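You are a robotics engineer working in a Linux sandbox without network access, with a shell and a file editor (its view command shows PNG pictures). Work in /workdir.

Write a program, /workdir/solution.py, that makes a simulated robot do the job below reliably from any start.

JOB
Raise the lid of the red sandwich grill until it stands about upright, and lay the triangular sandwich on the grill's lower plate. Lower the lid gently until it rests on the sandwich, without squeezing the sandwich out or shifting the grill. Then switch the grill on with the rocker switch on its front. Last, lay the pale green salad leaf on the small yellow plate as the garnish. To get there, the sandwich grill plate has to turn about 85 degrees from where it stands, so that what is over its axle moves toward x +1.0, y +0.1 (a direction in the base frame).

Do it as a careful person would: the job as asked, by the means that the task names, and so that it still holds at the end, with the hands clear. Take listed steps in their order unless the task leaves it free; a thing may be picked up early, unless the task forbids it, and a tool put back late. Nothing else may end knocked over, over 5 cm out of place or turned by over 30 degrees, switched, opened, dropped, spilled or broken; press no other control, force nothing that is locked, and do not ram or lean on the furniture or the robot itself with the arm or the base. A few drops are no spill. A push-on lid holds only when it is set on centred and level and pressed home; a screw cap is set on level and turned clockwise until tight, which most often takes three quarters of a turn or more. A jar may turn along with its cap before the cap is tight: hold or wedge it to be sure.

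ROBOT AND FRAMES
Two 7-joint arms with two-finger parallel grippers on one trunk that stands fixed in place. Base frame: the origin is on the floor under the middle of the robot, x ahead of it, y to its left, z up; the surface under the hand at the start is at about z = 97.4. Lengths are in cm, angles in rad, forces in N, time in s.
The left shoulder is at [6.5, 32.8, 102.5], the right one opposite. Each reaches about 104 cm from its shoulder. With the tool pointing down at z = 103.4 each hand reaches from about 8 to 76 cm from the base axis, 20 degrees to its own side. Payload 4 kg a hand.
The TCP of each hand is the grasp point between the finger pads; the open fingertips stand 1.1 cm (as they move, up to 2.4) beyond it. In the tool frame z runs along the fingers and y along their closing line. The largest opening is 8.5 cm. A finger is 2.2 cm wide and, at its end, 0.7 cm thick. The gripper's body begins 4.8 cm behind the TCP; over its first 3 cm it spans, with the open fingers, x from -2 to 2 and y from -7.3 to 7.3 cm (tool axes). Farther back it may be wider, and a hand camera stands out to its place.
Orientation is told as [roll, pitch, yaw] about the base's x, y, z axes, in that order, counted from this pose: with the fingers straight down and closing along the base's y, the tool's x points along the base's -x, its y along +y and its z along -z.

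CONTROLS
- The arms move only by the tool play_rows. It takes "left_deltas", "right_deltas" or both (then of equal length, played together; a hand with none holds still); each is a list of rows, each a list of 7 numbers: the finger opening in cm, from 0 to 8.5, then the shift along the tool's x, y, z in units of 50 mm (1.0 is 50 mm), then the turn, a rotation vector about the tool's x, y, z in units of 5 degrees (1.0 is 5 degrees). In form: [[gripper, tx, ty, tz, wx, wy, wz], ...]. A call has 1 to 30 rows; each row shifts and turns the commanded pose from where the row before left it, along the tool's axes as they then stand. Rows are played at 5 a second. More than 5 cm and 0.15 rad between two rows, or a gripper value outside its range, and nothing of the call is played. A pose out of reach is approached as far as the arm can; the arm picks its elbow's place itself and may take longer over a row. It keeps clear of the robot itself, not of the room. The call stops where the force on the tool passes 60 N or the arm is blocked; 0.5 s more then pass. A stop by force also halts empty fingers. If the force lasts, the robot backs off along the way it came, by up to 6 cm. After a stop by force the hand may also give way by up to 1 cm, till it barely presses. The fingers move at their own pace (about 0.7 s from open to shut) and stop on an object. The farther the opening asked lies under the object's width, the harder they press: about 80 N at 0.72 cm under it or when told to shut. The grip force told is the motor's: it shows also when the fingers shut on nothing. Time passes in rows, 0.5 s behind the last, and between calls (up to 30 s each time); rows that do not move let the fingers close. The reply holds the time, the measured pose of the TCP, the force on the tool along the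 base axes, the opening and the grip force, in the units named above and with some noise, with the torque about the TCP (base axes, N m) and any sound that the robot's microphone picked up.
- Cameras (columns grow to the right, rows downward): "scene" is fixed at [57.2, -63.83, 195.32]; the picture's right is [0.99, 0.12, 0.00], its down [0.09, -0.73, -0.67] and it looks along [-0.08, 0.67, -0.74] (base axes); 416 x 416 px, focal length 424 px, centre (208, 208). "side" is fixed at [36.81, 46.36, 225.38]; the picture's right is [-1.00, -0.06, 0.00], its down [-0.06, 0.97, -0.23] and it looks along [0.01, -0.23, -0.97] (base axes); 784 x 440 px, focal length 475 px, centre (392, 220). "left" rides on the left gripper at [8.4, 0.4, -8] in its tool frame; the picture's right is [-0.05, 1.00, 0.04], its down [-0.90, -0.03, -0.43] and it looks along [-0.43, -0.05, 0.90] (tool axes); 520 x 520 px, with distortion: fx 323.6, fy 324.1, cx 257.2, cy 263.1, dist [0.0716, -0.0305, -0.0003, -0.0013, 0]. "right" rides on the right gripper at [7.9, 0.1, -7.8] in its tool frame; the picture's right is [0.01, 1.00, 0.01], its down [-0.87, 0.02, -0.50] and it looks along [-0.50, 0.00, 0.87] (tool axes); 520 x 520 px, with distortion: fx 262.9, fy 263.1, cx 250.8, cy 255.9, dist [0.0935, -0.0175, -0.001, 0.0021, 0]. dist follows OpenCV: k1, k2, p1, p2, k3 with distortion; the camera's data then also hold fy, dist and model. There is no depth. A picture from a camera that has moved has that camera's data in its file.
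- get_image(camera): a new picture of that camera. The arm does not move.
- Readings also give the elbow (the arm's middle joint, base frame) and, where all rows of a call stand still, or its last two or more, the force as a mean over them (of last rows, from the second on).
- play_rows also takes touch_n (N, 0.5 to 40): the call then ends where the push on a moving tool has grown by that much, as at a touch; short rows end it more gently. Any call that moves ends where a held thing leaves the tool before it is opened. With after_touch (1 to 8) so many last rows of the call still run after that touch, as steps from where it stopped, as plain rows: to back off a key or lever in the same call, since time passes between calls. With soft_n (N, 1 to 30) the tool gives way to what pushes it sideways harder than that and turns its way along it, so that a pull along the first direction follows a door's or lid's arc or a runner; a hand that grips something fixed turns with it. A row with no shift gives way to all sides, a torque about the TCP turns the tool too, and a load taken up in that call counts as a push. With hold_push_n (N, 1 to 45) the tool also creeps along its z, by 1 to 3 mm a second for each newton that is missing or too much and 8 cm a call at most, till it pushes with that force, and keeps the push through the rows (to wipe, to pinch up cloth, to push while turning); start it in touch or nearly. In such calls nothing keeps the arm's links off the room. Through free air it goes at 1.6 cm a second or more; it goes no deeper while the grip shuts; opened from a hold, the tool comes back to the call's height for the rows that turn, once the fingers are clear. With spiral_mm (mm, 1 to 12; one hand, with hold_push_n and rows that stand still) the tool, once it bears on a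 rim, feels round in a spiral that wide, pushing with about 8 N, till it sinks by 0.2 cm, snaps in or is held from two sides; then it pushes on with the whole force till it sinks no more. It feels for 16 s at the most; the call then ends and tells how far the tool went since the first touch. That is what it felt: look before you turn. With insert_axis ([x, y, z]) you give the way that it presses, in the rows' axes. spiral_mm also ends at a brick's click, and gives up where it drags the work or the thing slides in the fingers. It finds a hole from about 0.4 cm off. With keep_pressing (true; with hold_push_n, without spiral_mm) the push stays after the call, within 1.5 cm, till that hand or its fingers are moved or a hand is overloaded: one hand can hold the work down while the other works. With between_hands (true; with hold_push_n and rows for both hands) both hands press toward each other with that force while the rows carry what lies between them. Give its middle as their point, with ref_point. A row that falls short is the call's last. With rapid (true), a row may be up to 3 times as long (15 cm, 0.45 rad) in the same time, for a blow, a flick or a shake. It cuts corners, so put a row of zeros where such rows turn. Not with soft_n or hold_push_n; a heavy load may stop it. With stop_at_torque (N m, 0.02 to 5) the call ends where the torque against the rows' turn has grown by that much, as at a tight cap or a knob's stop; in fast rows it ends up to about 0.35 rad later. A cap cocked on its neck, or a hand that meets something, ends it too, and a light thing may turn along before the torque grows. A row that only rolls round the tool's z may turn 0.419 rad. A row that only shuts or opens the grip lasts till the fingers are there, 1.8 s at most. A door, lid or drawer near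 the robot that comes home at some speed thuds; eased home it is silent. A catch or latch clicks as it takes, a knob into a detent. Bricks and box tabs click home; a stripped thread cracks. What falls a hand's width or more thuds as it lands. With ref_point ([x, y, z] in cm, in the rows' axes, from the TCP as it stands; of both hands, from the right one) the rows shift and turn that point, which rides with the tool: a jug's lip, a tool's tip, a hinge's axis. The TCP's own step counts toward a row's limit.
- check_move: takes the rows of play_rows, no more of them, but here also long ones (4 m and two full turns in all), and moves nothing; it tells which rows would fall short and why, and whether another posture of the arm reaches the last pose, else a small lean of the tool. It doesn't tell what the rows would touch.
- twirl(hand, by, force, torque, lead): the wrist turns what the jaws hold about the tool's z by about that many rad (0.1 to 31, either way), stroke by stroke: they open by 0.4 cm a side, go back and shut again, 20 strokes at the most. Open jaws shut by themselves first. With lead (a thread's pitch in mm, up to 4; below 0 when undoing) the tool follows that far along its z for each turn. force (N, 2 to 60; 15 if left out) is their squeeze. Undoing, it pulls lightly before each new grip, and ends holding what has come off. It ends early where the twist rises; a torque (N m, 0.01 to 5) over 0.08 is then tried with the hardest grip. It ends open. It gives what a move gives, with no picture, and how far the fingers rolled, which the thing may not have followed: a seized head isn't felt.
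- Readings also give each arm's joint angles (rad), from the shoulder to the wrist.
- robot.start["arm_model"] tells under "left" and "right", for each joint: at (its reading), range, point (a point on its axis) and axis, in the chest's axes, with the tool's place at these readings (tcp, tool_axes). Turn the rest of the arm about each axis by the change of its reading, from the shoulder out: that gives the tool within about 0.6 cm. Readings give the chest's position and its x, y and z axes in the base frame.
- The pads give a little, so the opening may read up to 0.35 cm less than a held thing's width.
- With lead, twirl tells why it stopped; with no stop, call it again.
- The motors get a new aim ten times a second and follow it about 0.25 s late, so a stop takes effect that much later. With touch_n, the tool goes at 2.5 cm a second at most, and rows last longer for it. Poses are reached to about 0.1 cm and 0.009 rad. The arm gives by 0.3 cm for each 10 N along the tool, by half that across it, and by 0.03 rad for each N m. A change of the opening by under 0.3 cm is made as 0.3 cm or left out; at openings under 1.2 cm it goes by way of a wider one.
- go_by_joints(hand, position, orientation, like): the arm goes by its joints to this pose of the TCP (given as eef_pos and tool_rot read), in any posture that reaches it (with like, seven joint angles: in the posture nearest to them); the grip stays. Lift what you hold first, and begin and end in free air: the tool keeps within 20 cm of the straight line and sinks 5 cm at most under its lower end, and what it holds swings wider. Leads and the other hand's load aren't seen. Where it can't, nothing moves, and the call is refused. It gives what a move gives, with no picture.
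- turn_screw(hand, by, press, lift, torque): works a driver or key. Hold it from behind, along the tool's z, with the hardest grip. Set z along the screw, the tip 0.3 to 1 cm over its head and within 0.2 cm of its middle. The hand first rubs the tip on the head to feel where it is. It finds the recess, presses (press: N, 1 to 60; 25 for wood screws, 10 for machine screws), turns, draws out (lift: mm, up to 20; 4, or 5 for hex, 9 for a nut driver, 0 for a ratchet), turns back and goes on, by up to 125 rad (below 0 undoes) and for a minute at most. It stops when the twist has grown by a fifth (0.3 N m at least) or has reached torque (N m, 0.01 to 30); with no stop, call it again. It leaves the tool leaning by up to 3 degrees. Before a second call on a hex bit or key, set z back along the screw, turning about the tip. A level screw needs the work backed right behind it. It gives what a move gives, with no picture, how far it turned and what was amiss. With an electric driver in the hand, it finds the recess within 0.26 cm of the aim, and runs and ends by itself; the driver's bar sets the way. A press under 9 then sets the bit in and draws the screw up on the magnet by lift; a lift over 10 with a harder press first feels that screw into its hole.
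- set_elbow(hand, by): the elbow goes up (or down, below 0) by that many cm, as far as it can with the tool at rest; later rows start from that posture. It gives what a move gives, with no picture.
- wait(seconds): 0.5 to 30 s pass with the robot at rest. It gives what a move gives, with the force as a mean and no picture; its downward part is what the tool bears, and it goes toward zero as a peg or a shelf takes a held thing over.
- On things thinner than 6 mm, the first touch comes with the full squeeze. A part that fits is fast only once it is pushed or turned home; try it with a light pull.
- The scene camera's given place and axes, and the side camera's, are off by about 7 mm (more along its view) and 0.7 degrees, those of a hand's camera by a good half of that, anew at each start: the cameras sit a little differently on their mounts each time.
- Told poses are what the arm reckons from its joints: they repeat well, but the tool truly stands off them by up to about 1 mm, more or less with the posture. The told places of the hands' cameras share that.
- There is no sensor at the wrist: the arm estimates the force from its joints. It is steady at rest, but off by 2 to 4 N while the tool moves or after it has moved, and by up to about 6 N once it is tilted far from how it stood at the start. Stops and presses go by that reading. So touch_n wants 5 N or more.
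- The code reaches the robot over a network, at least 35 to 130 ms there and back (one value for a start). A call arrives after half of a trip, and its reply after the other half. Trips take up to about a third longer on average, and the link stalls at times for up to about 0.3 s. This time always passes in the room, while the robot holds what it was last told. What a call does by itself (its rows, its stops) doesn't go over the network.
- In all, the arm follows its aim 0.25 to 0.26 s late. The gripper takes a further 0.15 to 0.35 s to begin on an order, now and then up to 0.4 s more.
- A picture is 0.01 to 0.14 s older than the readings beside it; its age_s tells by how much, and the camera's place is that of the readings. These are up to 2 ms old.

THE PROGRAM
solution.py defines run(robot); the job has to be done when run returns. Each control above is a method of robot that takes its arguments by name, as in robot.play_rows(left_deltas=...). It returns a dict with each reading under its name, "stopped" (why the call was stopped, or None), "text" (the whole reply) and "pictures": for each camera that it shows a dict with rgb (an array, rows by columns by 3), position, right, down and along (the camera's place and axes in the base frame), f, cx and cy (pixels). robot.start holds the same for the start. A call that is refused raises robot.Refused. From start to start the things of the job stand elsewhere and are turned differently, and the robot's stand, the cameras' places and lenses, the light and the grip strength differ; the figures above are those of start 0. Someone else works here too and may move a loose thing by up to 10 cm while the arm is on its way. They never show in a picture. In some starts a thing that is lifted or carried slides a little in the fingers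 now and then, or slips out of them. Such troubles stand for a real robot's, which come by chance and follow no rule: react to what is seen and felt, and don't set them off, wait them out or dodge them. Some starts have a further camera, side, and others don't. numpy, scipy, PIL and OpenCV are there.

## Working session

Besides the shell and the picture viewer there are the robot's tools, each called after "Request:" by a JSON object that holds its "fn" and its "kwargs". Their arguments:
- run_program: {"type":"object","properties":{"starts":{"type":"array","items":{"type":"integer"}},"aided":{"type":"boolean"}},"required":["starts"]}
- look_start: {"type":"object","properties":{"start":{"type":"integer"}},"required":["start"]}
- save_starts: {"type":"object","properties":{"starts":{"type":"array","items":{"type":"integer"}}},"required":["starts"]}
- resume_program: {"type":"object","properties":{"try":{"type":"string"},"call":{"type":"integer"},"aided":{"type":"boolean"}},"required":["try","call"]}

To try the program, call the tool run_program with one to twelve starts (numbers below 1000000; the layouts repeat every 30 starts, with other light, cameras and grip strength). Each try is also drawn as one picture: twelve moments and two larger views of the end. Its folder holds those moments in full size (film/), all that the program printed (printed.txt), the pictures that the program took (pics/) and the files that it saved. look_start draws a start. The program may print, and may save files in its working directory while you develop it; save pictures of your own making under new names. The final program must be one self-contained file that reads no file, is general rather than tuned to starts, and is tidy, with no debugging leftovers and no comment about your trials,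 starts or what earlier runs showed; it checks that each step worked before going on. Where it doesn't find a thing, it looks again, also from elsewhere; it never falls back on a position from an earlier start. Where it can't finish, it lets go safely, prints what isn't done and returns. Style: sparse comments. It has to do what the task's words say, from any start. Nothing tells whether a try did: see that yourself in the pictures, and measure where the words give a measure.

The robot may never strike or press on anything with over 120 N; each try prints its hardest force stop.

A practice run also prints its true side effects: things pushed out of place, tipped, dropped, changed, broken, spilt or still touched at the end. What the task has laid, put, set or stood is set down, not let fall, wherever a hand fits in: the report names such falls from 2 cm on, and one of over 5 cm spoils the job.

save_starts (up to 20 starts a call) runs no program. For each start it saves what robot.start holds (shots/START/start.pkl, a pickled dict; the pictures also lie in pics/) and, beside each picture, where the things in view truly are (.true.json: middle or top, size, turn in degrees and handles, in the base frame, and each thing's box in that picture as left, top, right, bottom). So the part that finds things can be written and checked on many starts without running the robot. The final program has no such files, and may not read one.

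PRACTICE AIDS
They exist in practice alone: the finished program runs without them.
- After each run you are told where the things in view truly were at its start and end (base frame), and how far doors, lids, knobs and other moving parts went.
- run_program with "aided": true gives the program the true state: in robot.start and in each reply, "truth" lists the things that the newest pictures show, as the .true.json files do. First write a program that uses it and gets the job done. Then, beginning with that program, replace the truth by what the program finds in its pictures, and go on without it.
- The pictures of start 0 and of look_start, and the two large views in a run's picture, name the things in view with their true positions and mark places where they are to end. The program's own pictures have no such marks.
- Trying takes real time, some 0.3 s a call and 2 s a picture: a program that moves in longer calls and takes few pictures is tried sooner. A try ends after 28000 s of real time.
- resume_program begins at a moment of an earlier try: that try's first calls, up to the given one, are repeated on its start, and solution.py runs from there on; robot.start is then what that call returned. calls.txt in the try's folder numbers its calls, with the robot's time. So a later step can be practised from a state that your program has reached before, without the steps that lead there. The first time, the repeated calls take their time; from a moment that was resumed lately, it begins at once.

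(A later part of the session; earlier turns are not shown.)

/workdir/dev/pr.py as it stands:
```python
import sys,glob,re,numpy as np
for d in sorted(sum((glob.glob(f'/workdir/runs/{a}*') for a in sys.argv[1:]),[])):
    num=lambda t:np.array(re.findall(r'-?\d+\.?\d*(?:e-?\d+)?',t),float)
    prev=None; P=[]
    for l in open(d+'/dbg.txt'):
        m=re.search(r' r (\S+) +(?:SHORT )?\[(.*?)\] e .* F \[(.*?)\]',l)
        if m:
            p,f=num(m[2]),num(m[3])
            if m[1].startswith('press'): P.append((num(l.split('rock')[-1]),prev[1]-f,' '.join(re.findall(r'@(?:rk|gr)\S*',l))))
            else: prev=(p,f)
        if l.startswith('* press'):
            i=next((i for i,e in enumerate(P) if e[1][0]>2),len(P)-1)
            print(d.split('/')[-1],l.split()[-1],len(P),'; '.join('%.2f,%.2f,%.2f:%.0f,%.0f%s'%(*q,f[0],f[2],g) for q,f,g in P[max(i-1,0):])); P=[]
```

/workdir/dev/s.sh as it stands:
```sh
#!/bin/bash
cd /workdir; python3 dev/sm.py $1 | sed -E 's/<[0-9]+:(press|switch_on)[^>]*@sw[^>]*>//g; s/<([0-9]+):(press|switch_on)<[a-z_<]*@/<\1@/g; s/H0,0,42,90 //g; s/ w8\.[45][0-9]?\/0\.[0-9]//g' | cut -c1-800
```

Request:
{"fn": "run_program", "kwargs": {"starts": [6,55,68,84,61,70], "aided": true}}

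```text
start 6: the program ran to its end; ended at 463 s after 274 calls; force stops 0; side effects: none; picture: runs/029_start6/film.png
truly, at the start (base frame, cm): sandwich grill plate middle [62.0, 13.6, 94.4], turned to -0.0 degrees (shut 0.0, open 100.0); sandwich middle [36.9, 12.4, 87.8], turned 152.0 degrees; sandwich grill switch middle [51.5, 3.0, 88.3], turned to -7.0 degrees (shut -7.0, open 7.0); endive leaf middle [33.9, 1.7, 86.3], turned 121.0 degrees; used plate middle [39.6, -17.6, 86.6], turned -32.0 degrees; toaster oven temperature dial middle [51.9, 43.3, 103.8], turned to 0.0 degrees (shut 0.0, open 270.0); rice cup middle [39.6, -39.6, 89.7], turned -51.0 degrees; toaster oven timer dial middle [51.9, 43.3, 94.5], turned to 0.0 degrees (shut 0.0, open 270.0); rice cooker heat dial middle [52.4, -22.3, 90.6], turned to 210.0 degrees (shut 210.0, open 0.0); popping corn cup middle [49.2, -49.4, 89.7], turned -139.0 degrees; rice cooker lid middle [64.7, -22.1, 105.9], turned -89.0 degrees; rice cooker middle [64.7, -22.1, 94.6], turned -89.0 degrees; toaster oven door middle [52.8, 64.0, 99.2], turned to -0.0 degrees (shut 0.0, open 88.0); sandwich grill middle [64.2, 13.6, 88.8], turned -89.0 degrees; can cupboard drawer middle [47.9, 28.8, 72.1], slid to 0.0 (shut 0.0, open 38.3); popcorn bowl middle [54.8, -64.3, 89.7], turned -120.0 degrees
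truly, at the end (base frame, cm): sandwich grill plate middle [63.5, 14.1, 96.9], turned to 11.0 degrees (shut 0.0, open 100.0); sandwich middle [62.0, 12.5, 92.9]; sandwich grill switch middle [52.8, 3.1, 88.3], turned to 7.0 degrees (shut -7.0, open 7.0); endive leaf middle [39.7, -17.6, 87.0], turned 24.0 degrees; used plate middle [39.6, -17.6, 86.6], turned -32.0 degrees; toaster oven temperature dial middle [51.9, 43.3, 103.8], turned to 0.0 degrees (shut 0.0, open 270.0); rice cooker lid middle [64.7, -22.1, 105.9], turned -89.0 degrees; toaster oven timer dial middle [51.9, 43.3, 94.5], turned to 0.0 degrees (shut 0.0, open 270.0); rice cup middle [39.6, -39.6, 89.7], turned -51.0 degrees; rice cooker heat dial middle [52.4, -22.3, 90.6], turned to 210.0 degrees (shut 210.0, open 0.0); popping corn cup middle [49.2, -49.4, 89.7], turned -139.0 degrees; rice cooker middle [64.7, -22.1, 94.6], turned -89.0 degrees; toaster oven door middle [52.8, 64.0, 99.2], turned to -0.0 degrees (shut 0.0, open 88.0); grocery carton middle [67.0, -3.6, 142.2], turned -86.0 degrees
truly, parts that move: sandwich grill plate turns from 0 (shut) to 100 (open) degrees: -0 at the start, -0 to 100 on the way, 11 at the end; sandwich grill switch turns from -7 (shut) to 7 (open) degrees: -7 at the start, -7 to 7 on the way, 7 at the end; toaster oven temperature dial turns from 0 (shut) to 270 (open) degrees: 0 at the start, 0 to 0 on the way, 0 at the end; toaster oven timer dial turns from 0 (shut) to 270 (open) degrees: 0 at the start, 0 to 0 on the way, 0 at the end; rice cooker heat dial turns from 210 (shut) to 0 (open) degrees: 210 at the start, 210 to 210 on the way, 210 at the end; toaster oven door turns from 0 (shut) to 88 (open) degrees: -0 at the start, -0 to -0 on the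 way, -0 at the end; can cupboard drawer slides from 0 (shut) to 383 (open) mm: 0 at the start, 0 to 0 on the way, 0 at the end; pan cupboard drawer slides from 0 (shut) to 383 (open) mm: 0 at the start, 0 to 0 on the way, 0 at the end

start 55: the program ran to its end; ended at 295 s after 180 calls; force stops 0; side effects: none; picture: runs/029_start55/film.png
truly, at the start (base frame, cm): sandwich grill plate middle [71.3, 14.8, 106.8], turned to -0.0 degrees (shut 0.0, open 100.0); sandwich middle [42.1, 44.9, 99.3], turned 157.0 degrees; sandwich grill switch middle [59.9, 2.3, 99.8], turned to -7.0 degrees (shut -7.0, open 7.0); endive leaf middle [38.6, 19.2, 97.6], turned -113.0 degrees; used plate middle [51.5, -22.6, 97.9], turned -175.0 degrees; rice cup middle [51.1, -41.2, 101.4], turned -51.0 degrees; toaster oven temperature dial middle [58.6, 48.1, 117.4], turned to 0.0 degrees (shut 0.0, open 270.0); toaster oven timer dial middle [58.6, 48.1, 106.8], turned to 0.0 degrees (shut 0.0, open 270.0); rice cooker heat dial middle [62.0, -26.4, 102.4], turned to 210.0 degrees (shut 210.0, open 0.0); popping corn cup middle [66.2, -49.0, 101.4], turned -94.0 degrees; can cupboard drawer middle [54.7, 31.4, 81.4], slid to 0.0 (shut 0.0, open 43.5); rice cooker lid middle [75.9, -25.6, 119.8], turned -87.0 degrees; rice cooker middle [75.9, -25.6, 107.0], turned -87.0 degrees; sandwich grill middle [73.8, 14.9, 100.4], turned -87.0 degrees; toaster oven door middle [58.8, 71.6, 112.2], turned to -0.0 degrees (shut 0.0, open 88.0)
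truly, at the end (base frame, cm): sandwich grill plate middle [72.5, 14.9, 110.0], turned to 12.6 degrees (shut 0.0, open 100.0); sandwich middle [71.3, 15.7, 105.2]; sandwich grill switch middle [60.4, 2.2, 99.8], turned to 7.0 degrees (shut -7.0, open 7.0); endive leaf middle [51.5, -23.0, 98.3], turned -159.0 degrees; used plate middle [51.5, -22.6, 97.9], turned -175.0 degrees; rice cup middle [51.1, -41.2, 101.4], turned -51.0 degrees; toaster oven temperature dial middle [58.6, 48.1, 117.4], turned to 0.0 degrees (shut 0.0, open 270.0); rice cooker heat dial middle [62.0, -26.4, 102.4], turned to 210.0 degrees (shut 210.0, open 0.0); toaster oven timer dial middle [58.6, 48.1, 106.8], turned to 0.0 degrees (shut 0.0, open 270.0); rice cooker lid middle [75.9, -25.6, 119.8], turned -87.0 degrees; popping corn cup middle [66.2, -49.0, 101.4], turned -94.0 degrees; rice cooker middle [75.9, -25.6, 107.0], turned -87.0 degrees; can cupboard drawer middle [54.7, 31.4, 81.4], slid to 0.0 (shut 0.0, open 43.5); sandwich grill middle [74.1, 15.0, 100.4], turned -86.0 degrees
truly, parts that move: sandwich grill plate turns from 0 (shut) to 100 (open) degrees: -0 at the start, -0 to 100 on the way, 12.6 at the end; sandwich grill switch turns from -7 (shut) to 7 (open) degrees: -7 at the start, -7 to 7 on the way, 7 at the end; toaster oven temperature dial turns from 0 (shut) to 270 (open) degrees: 0 at the start, 0 to 0 on the way, 0 at the end; toaster oven timer dial turns from 0 (shut) to 270 (open) degrees: 0 at the start, 0 to 0 on the way, 0 at the end; rice cooker heat dial turns from 210 (shut) to 0 (open) degrees: 210 at the start, 210 to 210 on the way, 210 at the end; can cupboard drawer slides from 0 (shut) to 435 (open) mm: 0 at the start, 0 to 0 on the way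, 0 at the end; toaster oven door turns from 0 (shut) to 88 (open) degrees: -0 at the start, -0 to -0 on the way, -0 at the end

start 68: the program ran to its end; ended at 260 s after 136 calls; force stops 0; side effects: none; picture: runs/029_start68/film.png
truly, at the start (base frame, cm): sandwich grill plate middle [69.9, 18.1, 96.8], turned to -0.0 degrees (shut 0.0, open 100.0); sandwich middle [47.8, 37.3, 90.0], turned 86.0 degrees; sandwich grill switch middle [59.6, 6.9, 90.5], turned to -7.0 degrees (shut -7.0, open 7.0); endive leaf middle [52.5, 6.8, 88.5], turned -117.0 degrees; used plate middle [47.5, -16.9, 88.8], turned -6.0 degrees; toaster oven temperature dial middle [58.5, 48.2, 106.3], turned to 0.0 degrees (shut 0.0, open 270.0); rice cup middle [53.9, -31.0, 91.9], turned -53.0 degrees; toaster oven timer dial middle [58.5, 48.2, 96.8], turned to 0.0 degrees (shut 0.0, open 270.0); popping corn cup middle [60.1, -38.4, 91.9], turned -101.0 degrees; rice cooker heat dial middle [61.5, -19.0, 92.8], turned to 210.0 degrees (shut 210.0, open 0.0); rice cooker lid middle [74.0, -18.3, 108.5], turned -87.0 degrees; can cupboard drawer middle [54.9, 33.2, 73.8], slid to 0.0 (shut 0.0, open 39.3); toaster oven door middle [58.6, 69.5, 101.6], turned to -0.0 degrees (shut 0.0, open 88.0); sandwich grill middle [72.1, 18.3, 91.0], turned -87.0 degrees; rice cooker middle [74.0, -18.3, 97.0], turned -87.0 degrees
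truly, at the end (base frame, cm): sandwich grill plate middle [70.6, 18.2, 99.5], turned to 11.9 degrees (shut 0.0, open 100.0); sandwich middle [69.5, 16.8, 95.2]; sandwich grill switch middle [59.6, 6.9, 90.4], turned to 7.0 degrees (shut -7.0, open 7.0); endive leaf middle [47.7, -17.4, 89.2], turned -164.0 degrees; used plate middle [47.5, -16.9, 88.8], turned -6.0 degrees; toaster oven temperature dial middle [58.5, 48.2, 106.3], turned to 0.0 degrees (shut 0.0, open 270.0); rice cup middle [53.9, -31.0, 91.9], turned -53.0 degrees; toaster oven timer dial middle [58.5, 48.2, 96.8], turned to 0.0 degrees (shut 0.0, open 270.0); popping corn cup middle [60.1, -38.4, 91.9], turned -101.0 degrees; rice cooker heat dial middle [61.5, -19.0, 92.8], turned to 210.0 degrees (shut 210.0, open 0.0); rice cooker lid middle [74.0, -18.3, 108.5], turned -87.0 degrees
truly, parts that move: sandwich grill plate turns from 0 (shut) to 100 (open) degrees: -0 at the start, -0 to 100 on the way, 11.9 at the end; sandwich grill switch turns from -7 (shut) to 7 (open) degrees: -7 at the start, -7 to 7 on the way, 7 at the end; toaster oven temperature dial turns from 0 (shut) to 270 (open) degrees: 0 at the start, 0 to 0 on the way, 0 at the end; toaster oven timer dial turns from 0 (shut) to 270 (open) degrees: 0 at the start, 0 to 0 on the way, 0 at the end; rice cooker heat dial turns from 210 (shut) to 0 (open) degrees: 210 at the start, 210 to 210 on the way, 210 at the end; can cupboard drawer slides from 0 (shut) to 393 (open) mm: 0 at the start, 0 to 0 on the way, 0 at the end; toaster oven door turns from 0 (shut) to 88 (open) degrees: -0 at the start, -0 to -0 on the way, -0 at the end

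start 84: the program ran to its end; ended at 311 s after 167 calls; force stops 0; side effects: none; picture: runs/029_start84/film.png
truly, at the start (base frame, cm): sandwich grill plate middle [63.0, 3.9, 104.5], turned to -0.0 degrees (shut 0.0, open 100.0); sandwich middle [42.8, 29.2, 97.2], turned 86.0 degrees; sandwich grill switch middle [50.1, -6.0, 97.8], turned to -7.0 degrees (shut -7.0, open 7.0); endive leaf middle [44.2, -1.9, 95.6], turned -164.0 degrees; used plate middle [34.9, -26.9, 95.9], turned -85.0 degrees; rice cooker heat dial middle [47.3, -33.6, 100.3], turned to 210.0 degrees (shut 210.0, open 0.0); rice cup middle [37.8, -44.5, 99.3], turned -110.0 degrees; toaster oven temperature dial middle [56.5, 37.7, 114.7], turned to 0.0 degrees (shut 0.0, open 270.0); toaster oven timer dial middle [56.5, 37.7, 104.5], turned to 0.0 degrees (shut 0.0, open 270.0); rice cooker lid middle [60.6, -35.1, 117.0], turned -97.0 degrees; rice cooker middle [60.6, -35.1, 104.7], turned -97.0 degrees; popping corn cup middle [40.4, -59.2, 99.3], turned -133.0 degrees; toaster oven door middle [60.6, 60.0, 109.7], turned to -0.0 degrees (shut 0.0, open 88.0); can cupboard drawer middle [50.0, 22.5, 80.0], slid to 0.0 (shut 0.0, open 42.0); bread roll middle [49.0, 68.0, 97.3]; sandwich grill middle [65.4, 3.7, 98.4], turned -97.0 degrees
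truly, at the end (base frame, cm): sandwich grill plate middle [64.0, 3.8, 107.5], turned to 12.4 degrees (shut 0.0, open 100.0); sandwich middle [63.1, 5.1, 102.9]; sandwich grill switch middle [50.3, -6.0, 97.7], turned to 7.0 degrees (shut -7.0, open 7.0); endive leaf middle [34.7, -26.9, 96.4], turned -152.0 degrees; used plate middle [34.9, -26.9, 95.9], turned -85.0 degrees; toaster oven temperature dial middle [56.5, 37.7, 114.7], turned to 0.0 degrees (shut 0.0, open 270.0); rice cooker heat dial middle [47.3, -33.6, 100.3], turned to 210.0 degrees (shut 210.0, open 0.0); rice cooker lid middle [60.6, -35.1, 117.0], turned -97.0 degrees; toaster oven timer dial middle [56.5, 37.7, 104.5], turned to 0.0 degrees (shut 0.0, open 270.0); rice cup middle [37.8, -44.5, 99.3], turned -110.0 degrees; rice cooker middle [60.6, -35.1, 104.7], turned -97.0 degrees; popping corn cup middle [40.4, -59.2, 99.3], turned -133.0 degrees; toaster oven door middle [60.6, 60.0, 109.7], turned to -0.0 degrees (shut 0.0, open 88.0); can cupboard drawer middle [50.0, 22.5, 80.0], slid to 0.0 (shut 0.0, open 42.0); sandwich grill middle [65.5, 3.7, 98.4], turned -96.0 degrees
truly, parts that move: sandwich grill plate turns from 0 (shut) to 100 (open) degrees: -0 at the start, -0 to 100 on the way, 12.4 at the end; sandwich grill switch turns from -7 (shut) to 7 (open) degrees: -7 at the start, -7 to 7 on the way, 7 at the end; rice cooker heat dial turns from 210 (shut) to 0 (open) degrees: 210 at the start, 210 to 210 on the way, 210 at the end; toaster oven temperature dial turns from 0 (shut) to 270 (open) degrees: 0 at the start, 0 to 0 on the way, 0 at the end; toaster oven timer dial turns from 0 (shut) to 270 (open) degrees: 0 at the start, 0 to 0 on the way, 0 at the end; toaster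 oven door turns from 0 (shut) to 88 (open) degrees: -0 at the start, -0 to -0 on the way, -0 at the end; can cupboard drawer slides from 0 (shut) to 420 (open) mm: 0 at the start, 0 to 0 on the way, 0 at the end

start 61: the program ran to its end; ended at 243 s after 136 calls; force stops 0; side effects: none; picture: runs/029_start61/film.png
truly, at the start (base frame, cm): sandwich grill plate middle [63.6, 11.9, 104.5], turned to -0.0 degrees (shut 0.0, open 100.0); sandwich middle [38.9, 21.6, 97.1], turned -18.0 degrees; sandwich grill switch middle [51.5, 0.7, 97.7], turned to -7.0 degrees (shut -7.0, open 7.0); endive leaf middle [44.0, 8.2, 95.5], turned 55.0 degrees; used plate middle [37.9, -14.9, 95.8], turned -125.0 degrees; rice cup middle [32.2, -36.7, 99.2], turned -68.0 degrees; rice cooker heat dial middle [51.4, -27.5, 100.2], turned to 210.0 degrees (shut 210.0, open 0.0); toaster oven temperature dial middle [53.8, 45.4, 114.9], turned to 0.0 degrees (shut 0.0, open 270.0); toaster oven timer dial middle [53.8, 45.4, 104.5], turned to 0.0 degrees (shut 0.0, open 270.0); rice cooker lid middle [65.0, -27.8, 117.2], turned -91.0 degrees; rice cooker middle [65.0, -27.8, 104.7], turned -91.0 degrees; popping corn cup middle [54.5, -56.0, 99.2], turned -45.0 degrees; can cupboard drawer middle [48.7, 29.5, 79.6], slid to 0.0 (shut 0.0, open 42.6); bread roll middle [41.8, 66.3, 97.2]; sandwich grill middle [66.1, 11.9, 98.3], turned -91.0 degrees; toaster oven door middle [55.8, 68.4, 109.7], turned to -0.0 degrees (shut 0.0, open 88.0)
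truly, at the end (base frame, cm): sandwich grill plate middle [64.5, 11.9, 107.6], turned to 12.5 degrees (shut 0.0, open 100.0); sandwich middle [62.7, 10.5, 102.9]; sandwich grill switch middle [51.6, 0.7, 97.6], turned to 7.0 degrees (shut -7.0, open 7.0); endive leaf middle [37.9, -14.5, 96.3], turned 35.0 degrees; used plate middle [38.0, -14.9, 95.8], turned -124.0 degrees; toaster oven temperature dial middle [53.8, 45.4, 114.9], turned to 0.0 degrees (shut 0.0, open 270.0); rice cup middle [32.2, -36.7, 99.2], turned -68.0 degrees; rice cooker heat dial middle [51.4, -27.5, 100.2], turned to 210.0 degrees (shut 210.0, open 0.0); rice cooker lid middle [65.0, -27.8, 117.2], turned -91.0 degrees; toaster oven timer dial middle [53.8, 45.4, 104.5], turned to 0.0 degrees (shut 0.0, open 270.0); rice cooker middle [65.0, -27.8, 104.7], turned -91.0 degrees; popping corn cup middle [54.5, -56.0, 99.2], turned -45.0 degrees; sandwich grill middle [66.1, 11.9, 98.3], turned -91.0 degrees; can cupboard drawer middle [48.7, 29.5, 79.6], slid to 0.0 (shut 0.0, open 42.6); toaster oven door middle [55.8, 68.4, 109.7], turned to -0.0 degrees (shut 0.0, open 88.0); bread roll middle [41.9, 66.2, 97.6], turned -53.0 degrees
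truly, parts that move: sandwich grill plate turns from 0 (shut) to 100 (open) degrees: -0 at the start, -0 to 100 on the way, 12.5 at the end; sandwich grill switch turns from -7 (shut) to 7 (open) degrees: -7 at the start, -7 to 7 on the way, 7 at the end; rice cooker heat dial turns from 210 (shut) to 0 (open) degrees: 210 at the start, 210 to 210 on the way, 210 at the end; toaster oven temperature dial turns from 0 (shut) to 270 (open) degrees: 0 at the start, 0 to 0 on the way, 0 at the end; toaster oven timer dial turns from 0 (shut) to 270 (open) degrees: 0 at the start, 0 to 0 on the way, 0 at the end; can cupboard drawer slides from 0 (shut) to 426 (open) mm: 0 at the start, 0 to 0 on the way, 0 at the end; toaster oven door turns from 0 (shut) to 88 (open) degrees: -0 at the start, -0 to -0 on the way, -0 at the end

start 70: the program ran to its end; ended at 264 s after 135 calls; force stops 0; side effects: none; picture: runs/029_start70/film.png
truly, at the start (base frame, cm): sandwich grill plate middle [67.9, 7.8, 93.6], turned to -0.0 degrees (shut 0.0, open 100.0); sandwich middle [52.9, 34.7, 87.0], turned -123.0 degrees; sandwich grill switch middle [57.5, -2.7, 87.5], turned to -7.0 degrees (shut -7.0, open 7.0); endive leaf middle [43.1, 0.5, 85.5], turned -149.0 degrees; used plate middle [42.9, -18.6, 85.8], turned 55.0 degrees; toaster oven temperature dial middle [58.1, 37.4, 102.9], turned to 0.0 degrees (shut 0.0, open 270.0); rice cooker lid middle [70.4, -27.7, 105.0], turned -89.0 degrees; rice cooker heat dial middle [58.2, -27.9, 89.8], turned to 210.0 degrees (shut 210.0, open 0.0); rice cup middle [42.3, -38.3, 88.9], turned -130.0 degrees; toaster oven timer dial middle [58.1, 37.4, 93.7], turned to 0.0 degrees (shut 0.0, open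 270.0); rice cooker middle [70.4, -27.7, 93.8], turned -89.0 degrees; popping corn cup middle [63.8, -46.8, 88.9], turned -140.0 degrees; toaster oven door middle [59.1, 58.0, 98.3], turned to -0.0 degrees (shut 0.0, open 88.0); popcorn bowl middle [61.0, -67.0, 88.8], turned -41.0 degrees; bread roll middle [47.4, 66.8, 87.1]; grocery carton middle [72.8, -9.4, 141.4], turned -86.0 degrees
truly, at the end (base frame, cm): sandwich grill plate middle [68.6, 7.8, 96.1], turned to 11.3 degrees (shut 0.0, open 100.0); sandwich middle [66.6, 8.9, 92.2]; sandwich grill switch middle [57.5, -2.7, 87.5], turned to 7.0 degrees (shut -7.0, open 7.0); endive leaf middle [42.9, -19.0, 86.2], turned -149.0 degrees; used plate middle [42.9, -18.6, 85.8], turned 55.0 degrees; toaster oven temperature dial middle [58.1, 37.4, 102.9], turned to 0.0 degrees (shut 0.0, open 270.0); rice cup middle [42.3, -38.3, 88.9], turned -130.0 degrees; toaster oven timer dial middle [58.1, 37.4, 93.7], turned to 0.0 degrees (shut 0.0, open 270.0); rice cooker lid middle [70.4, -27.7, 105.0], turned -89.0 degrees; rice cooker heat dial middle [58.2, -27.9, 89.8], turned to 210.0 degrees (shut 210.0, open 0.0); toaster oven door middle [59.1, 58.0, 98.3], turned to -0.0 degrees (shut 0.0, open 88.0); rice cooker middle [70.4, -27.7, 93.8], turned -89.0 degrees; grocery carton middle [72.8, -9.4, 141.4], turned -86.0 degrees
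truly, parts that move: sandwich grill plate turns from 0 (shut) to 100 (open) degrees: -0 at the start, -0 to 100 on the way, 11.3 at the end; sandwich grill switch turns from -7 (shut) to 7 (open) degrees: -7 at the start, -7 to 7 on the way, 7 at the end; toaster oven temperature dial turns from 0 (shut) to 270 (open) degrees: 0 at the start, 0 to 0 on the way, 0 at the end; rice cooker heat dial turns from 210 (shut) to 0 (open) degrees: 210 at the start, 210 to 210 on the way, 210 at the end; toaster oven timer dial turns from 0 (shut) to 270 (open) degrees: 0 at the start, 0 to 0 on the way, 0 at the end; toaster oven door turns from 0 (shut) to 88 (open) degrees: -0 at the start, -0 to -0 on the way, -0 at the end; can cupboard drawer slides from 0 (shut) to 381 (open) mm: 0 at the start, 0 to 0 on the way, 0 at the end
```

```bash
cd /workdir; dev/s.sh 029; python3 dev/pr.py 029
```

```text
029_start55 no-sa g[0.03 0.01 0.16] yaw-0.1 k0.4 m0.99 top97 bar0.8[-0.2,0.8] sa:t20h-23w157 w6.84/4.0 top66 bar0.3[-0.5,0.5] L30 pr:t45h13w153 <185@gr[74.0,15.0,100.4](-86.0,0)> <187@gr[74.2,15.0,100.4](-86.0,0)> PF12 L32 pr:t45h13w153 BRACE PT21 L235 J le:t20h-24w156 
    F ['23@228:press<swit', '22@228:press<swit', '21@227:press<swit'] qmax [2.2 0.8 2.6 2.  1.8 1.6 2. ] q6min 0.1
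029_start6 g[-0.19 -0.04  0.16] yaw-0.1 k0.2 m0.99 H0,0,28,90 top97 bar1.0[0.7,1.5] sa:t30h152w152 w5.95/3.2 J H0,0,28,90 top66 bar0.5[0.0,1.0] L29 pr:t55h21w141 
   !180 r travel<switch_on<_run_code SHORT right hand out of reach, approached as far as the arm can: row 21 (row 21: the arm would meet the robot's body; short by 0.2 cm an
    J <221@gr[64.4,13.6,88.8](-88.0,0)> <224@gr[64.6,13.6,88.8](-88.0,0)> PF17 L23 pr:t55h22w142 BRACE <271@gr[64.8,13.7,88.9](-87.0,0)> <273@sandwichgrillcord[83.4,4.1,89.5](None,None)> <275@gr[65.0,13.7,88.9](-87.0,0)> <277@gr[65.1,13.9,88.8](-87.0,0)> <278@lid11.3> <280@gr[65.2,14.1,88.8](-86.0,0)>  <285@gr[65.4,14.2,88.8](-86.0,0)>  <287@gr[64.9,14.0,88.8](-87.0,0)> PF24 L23 pr:t55h52w192 BRACE <346@gr[65.1,14.1,88.8](-86.0,0)> <349@gr[65.3,14.2,88.8](-86.0,0)> <352@gr[65.4,14.4,88.8](-85.0,0)>  <356@sandwichgrillcord[83.7,4.6,89.5](None,None)>  <358@gr[65.0,14.2,88.8](-86.0,0)> PT30 L234 J le:t10h-39w141 <426:travel<look<find<g@lf[36.6,8.9,86.3](24.0,0)> le:t10h-67w293 
    F ['31@355:press<swit', '27@285:press<swit', '27@354:press<swit'] qmax [2.4 1.  2.6 2.4 3.1 1.6 3. ] q6min -1.6
029_start61 g[-0.19 -0.01 -0.02] yaw0.0 k0.7 m0.98 top97 bar0.9[0.9,1.6] J sa:t20h-18w162 w6.85/2.5 
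   !125 l grip<take_bar<lower_lid<_r SHORT stopped in row 1 (left hand): the held thing left the tool bar-0.1,0.5
    top66 bar0.5[-0.2,0.8] L27 pr:t40h9w149 PT6 L193 le:t30h-35w325 
    F ['14@68:swing<rais', '11@130:swing<let_', '10@134:swing<let_'] qmax [2.3 0.8 2.5 2.3 2.1 1.7 1.7] q6min -0.2
029_start68 g[0.07 0.   0.06] yaw0.0 k-0.0 m0.99 top97 bar0.6[-0.1,1.1] sa:t20h86w266 w6.08/3.5 J top66 bar0.5[-0.3,0.9] L53 pr:t55h53w193 DRAW pr:t55h53w193 PT5 L238 le:t40h-45w315 
    F ['9@48:swing<rais', '8@49:swing<rais', '8@52:swing<rais'] qmax [2.5 1.  2.7 2.1 2.4 1.5 2.5] q6min -0.5
029_start70 g[-0.2   0.14  0.1 ] yaw-0.1 k0.5 m0.98 top97 bar0.9[0.9,1.7] sa:t30h57w57 w5.76/3.6 top66 bar0.4[0.1,1.1] 
   !164 r travel<look<look_at_grill< SHORT right hand out of reach, approached as far as the arm can: row 14 (row 14: the arm would meet the robot's body; short by 0.7 cm an
    J 
   !180 r travel<look<look_at_grill< SHORT right hand out of reach, approached as far as the arm can: row 14 (row 14: the arm would meet the robot's body; short by 0.9 cm an
    L46 pr:t50h51w191 PT4 
   !203 r travel<look<look_at_grill< SHORT right hand out of reach, approached as far as the arm can: row 10 (row 10: the arm would meet the robot's body; short by 0.5 cm an
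    J 
   !217 r travel<look<look_at_grill< SHORT right hand out of reach, approached as far as the arm can: row 14 (row 14: the arm would meet the robot's body; short by 0.8 cm an
    L210 le:t10h-59w121 J 
    F ['12@122:swing<let_', '10@62:swing<rais', '9@120:swing<let_'] qmax [2.  2.1 2.4 2.3 2.4 2.1 2.9] q6min 0.3
029_start84 g[-0.27 -0.09  0.39] yaw-0.3 k0.1 m0.97 top97 bar1.1[1.1,2.3] J sa:t20h-94w86 w6.52/4.2 top66 bar0.7[-0.4,1.1] L52 pr:t40h3w143 DRAW pr:t40h3w143 PT19 L244 le:t40h-72w288 no-pl le:t30h-66w294 
   !290 r pick<garnish<_run_code<_ru SHORT stopped in row 1 (right hand): the held thing left the tool @lf[42.2,-1.5,96.3](-148.0
    
    F ['23@218:press<swit', '20@218:press<swit', '16@217:press<swit'] qmax [2.2 0.8 2.5 2.2 1.2 1.8 2.5] q6min -0.2
029_start55 False 18 -0.55,0.10,-0.50:2,0; -0.47,0.08,-0.45:2,0; -0.42,0.10,-0.48:4,0; -0.37,0.13,-0.49:7,-1; -0.37,0.14,-0.50:9,-3; -0.36,0.15,-0.53:12,-4; -0.36,0.20,-0.61:13,-5@rk-6.4; -0.29,0.20,-0.67:13,-7; -0.30,0.20,-0.72:14,-5; -0.34,0.18,-0.73:14,-6; -0.38,0.16,-0.74:12,-5@gr[74.0,15.0,100.4](-86.0,0); -0.29,0.24,-0.79:13,-5; -0.38,0.25,-0.83:14,-6; -0.19,0.17,-1.29:9,-3@gr[74.2,15.0,100.4](-86.0,0); -1.69,0.16,-1.26:1,1@rk-7.0
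029_start55 True 22 -0.52,0.29,-0.49:-1,-2; -0.42,0.26,-0.50:2,-1; -0.38,0.27,-0.51:4,-2; -0.35,0.26,-0.49:7,-3; -0.35,0.26,-0.49:10,-4; -0.34,0.26,-0.50:12,-6; -0.33,0.25,-0.50:14,-7@rk-6.4; -0.33,0.26,-0.50:16,-8; -0.32,0.26,-0.49:19,-10; -0.37,0.30,-0.61:20,-9@rk-5.8; -0.35,0.31,-0.61:21,-9; -0.25,0.31,-0.63:19,-8@rk-3.3; -0.09,0.29,-1.13:12,-1@rk7.0; -1.51,0.25,-1.05:0,-1
029_start6 False 22 -0.50,-0.02,-0.48:1,0; -0.46,-0.02,-0.52:3,1; -0.45,-0.04,-0.49:6,-1; -0.45,0.04,-0.66:9,-3@rk-6.5; -0.41,0.07,-0.78:8,-1; -0.32,0.05,-0.84:8,-0; -0.22,0.01,-1.01:7,2; -0.12,0.05,-1.00:5,2; -0.11,0.05,-1.01:6,-1; -0.18,0.07,-1.02:8,-4; -0.15,0.10,-1.02:10,-6@gr[64.4,13.6,88.8](-88.0,0); -0.17,0.12,-1.05:11,-7; -0.09,0.11,-1.03:12,-9; -0.13,0.15,-1.04:14,-12; -0.19,0.17,-1.04:14,-15@gr[64.6,13.6,88.8](-88.0,0); -0.11,0.19,-1.04:14,-17; -1.75,0.15,-0.99:0,-1@rk-7.0
029_start6 False 33 -0.37,-0.23,-0.39:2,-2; -0.36,-0.23,-0.40:5,-2; -0.36,-0.22,-0.48:6,-5; -0.37,-0.21,-0.54:8,-5; -0.36,-0.19,-0.60:11,-6@rk-6.4; -0.35,-0.17,-0.63:14,-7; -0.16,-0.23,-1.03:10,-1; -0.15,-0.15,-1.04:9,1; -0.16,-0.18,-1.03:8,4@gr[64.8,13.7,88.9](-87.0,0); -0.12,-0.18,-1.02:9,5; -0.14,-0.17,-1.05:10,5; -0.12,-0.19,-0.95:10,9; -0.07,-0.16,-1.02:12,8; -0.08,-0.20,-1.04:13,10@gr[65.0,13.7,88.9](-87.0,0); -0.06,-0.26,-0.99:15,9; -0.09,-0.23,-1.04:14,7; -0.06,-0.19,-1.01:15,6@gr[65.1,13.9,88.8](-87.0,0); -0.06,-0.16,-1.02:16,4; -0.02,-0.22,-1.03:16,2; -0.08,-0.23,-1.01:17,-1; -0.04,-0.23,-1.01:19,-3@gr[65.2,14.1,88.8](-86.0,0); -0.07,-0.22,-1.05:19,-4; -0.03,-0.21,-1.06:20,-6; -0.01,-0.21,-1.06:20,-7; -0.03,-0.19,-1.07:21,-9; -0.08,-0.21,-1.07:22,-12@rk-5.9 @gr[65.4,14.2,88.8](-86.0,0); -0.03,-0.20,-1.07:23,-13; -1.42,-0.22,-0.99:-1,-2@rk-7.0 @gr[64.9,14.0,88.8](-87.0,0)
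029_start6 True 33 -0.41,-0.47,-0.27:1,-1; -0.38,-0.42,-0.29:3,-2; -0.36,-0.42,-0.29:4,-2; -0.32,-0.39,-0.34:5,-3; -0.33,-0.40,-0.38:6,-4; -0.34,-0.33,-0.49:8,-4; -0.34,-0.33,-0.50:10,-4; -0.35,-0.32,-0.56:11,-5; -0.39,-0.30,-0.63:12,-4; -0.34,-0.31,-0.63:12,-3; -0.34,-0.31,-0.62:14,-3; -0.38,-0.34,-0.62:14,-2@gr[65.1,14.1,88.8](-86.0,0); -0.33,-0.34,-0.61:15,-2; -0.30,-0.34,-0.61:17,-3; -0.37,-0.33,-0.61:18,-3; -0.31,-0.31,-0.61:18,-3@gr[65.3,14.2,88.8](-86.0,0); -0.34,-0.32,-0.62:20,-3; -0.36,-0.32,-0.61:20,-3; -0.38,-0.34,-0.61:20,-5; -0.34,-0.33,-0.62:22,-7@rk-6.5 @gr[65.4,14.4,88.8](-85.0,0); -0.30,-0.29,-0.64:22,-7; -0.28,-0.29,-0.65:23,-8; -0.36,-0.31,-0.73:24,-9; -0.34,-0.31,-0.86:28,-10@rk-6.0; -0.02,-0.52,-1.47:19,-5@rk7.0; -1.65,-0.75,-1.38:-1,-2@gr[65.0,14.2,88.8](-86.0,0)
029_start61 True 12 -1.00,-0.05,-0.48:2,1; -0.91,-0.04,-0.48:3,1; -0.73,-0.16,-0.48:2,-2; -0.62,-0.10,-0.49:2,-1; -0.51,-0.09,-0.50:2,-1; -0.46,-0.08,-0.51:4,-2; -0.42,-0.06,-0.54:7,-6@rk-6.3; -0.41,-0.06,-0.55:9,-7; -0.21,-0.07,-0.75:8,-4@rk7.0; -1.30,-0.07,-0.77:-0,-2
029_start68 True 7 -0.58,0.02,-0.50:1,-2; -0.49,0.00,-0.51:2,-1; -0.46,0.01,-0.51:4,-1; -0.39,0.04,-0.51:5,-3@rk-6.2; -0.31,0.08,-0.72:6,-4@rk7.0; -0.79,0.08,-0.77:-1,-1
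029_start70 True 8 -0.43,0.09,-0.42:1,2; -0.39,0.09,-0.42:3,2@rk-6.1; -0.27,0.12,-0.48:4,2@rk7.0; -1.00,0.13,-0.44:0,1
029_start84 True 16 -0.48,-0.04,-0.41:0,-1; -0.42,-0.03,-0.33:2,-1; -0.41,-0.03,-0.33:3,-1; -0.39,-0.02,-0.34:6,-3; -0.38,-0.03,-0.34:7,-5; -0.37,-0.03,-0.35:11,-7@rk-6.5; -0.37,-0.03,-0.34:13,-10; -0.37,-0.05,-0.36:16,-12; -0.37,-0.05,-0.35:18,-14@rk-6.0; -0.25,0.02,-0.95:11,-5@rk7.0; -1.47,0.01,-0.99:0,-1
```

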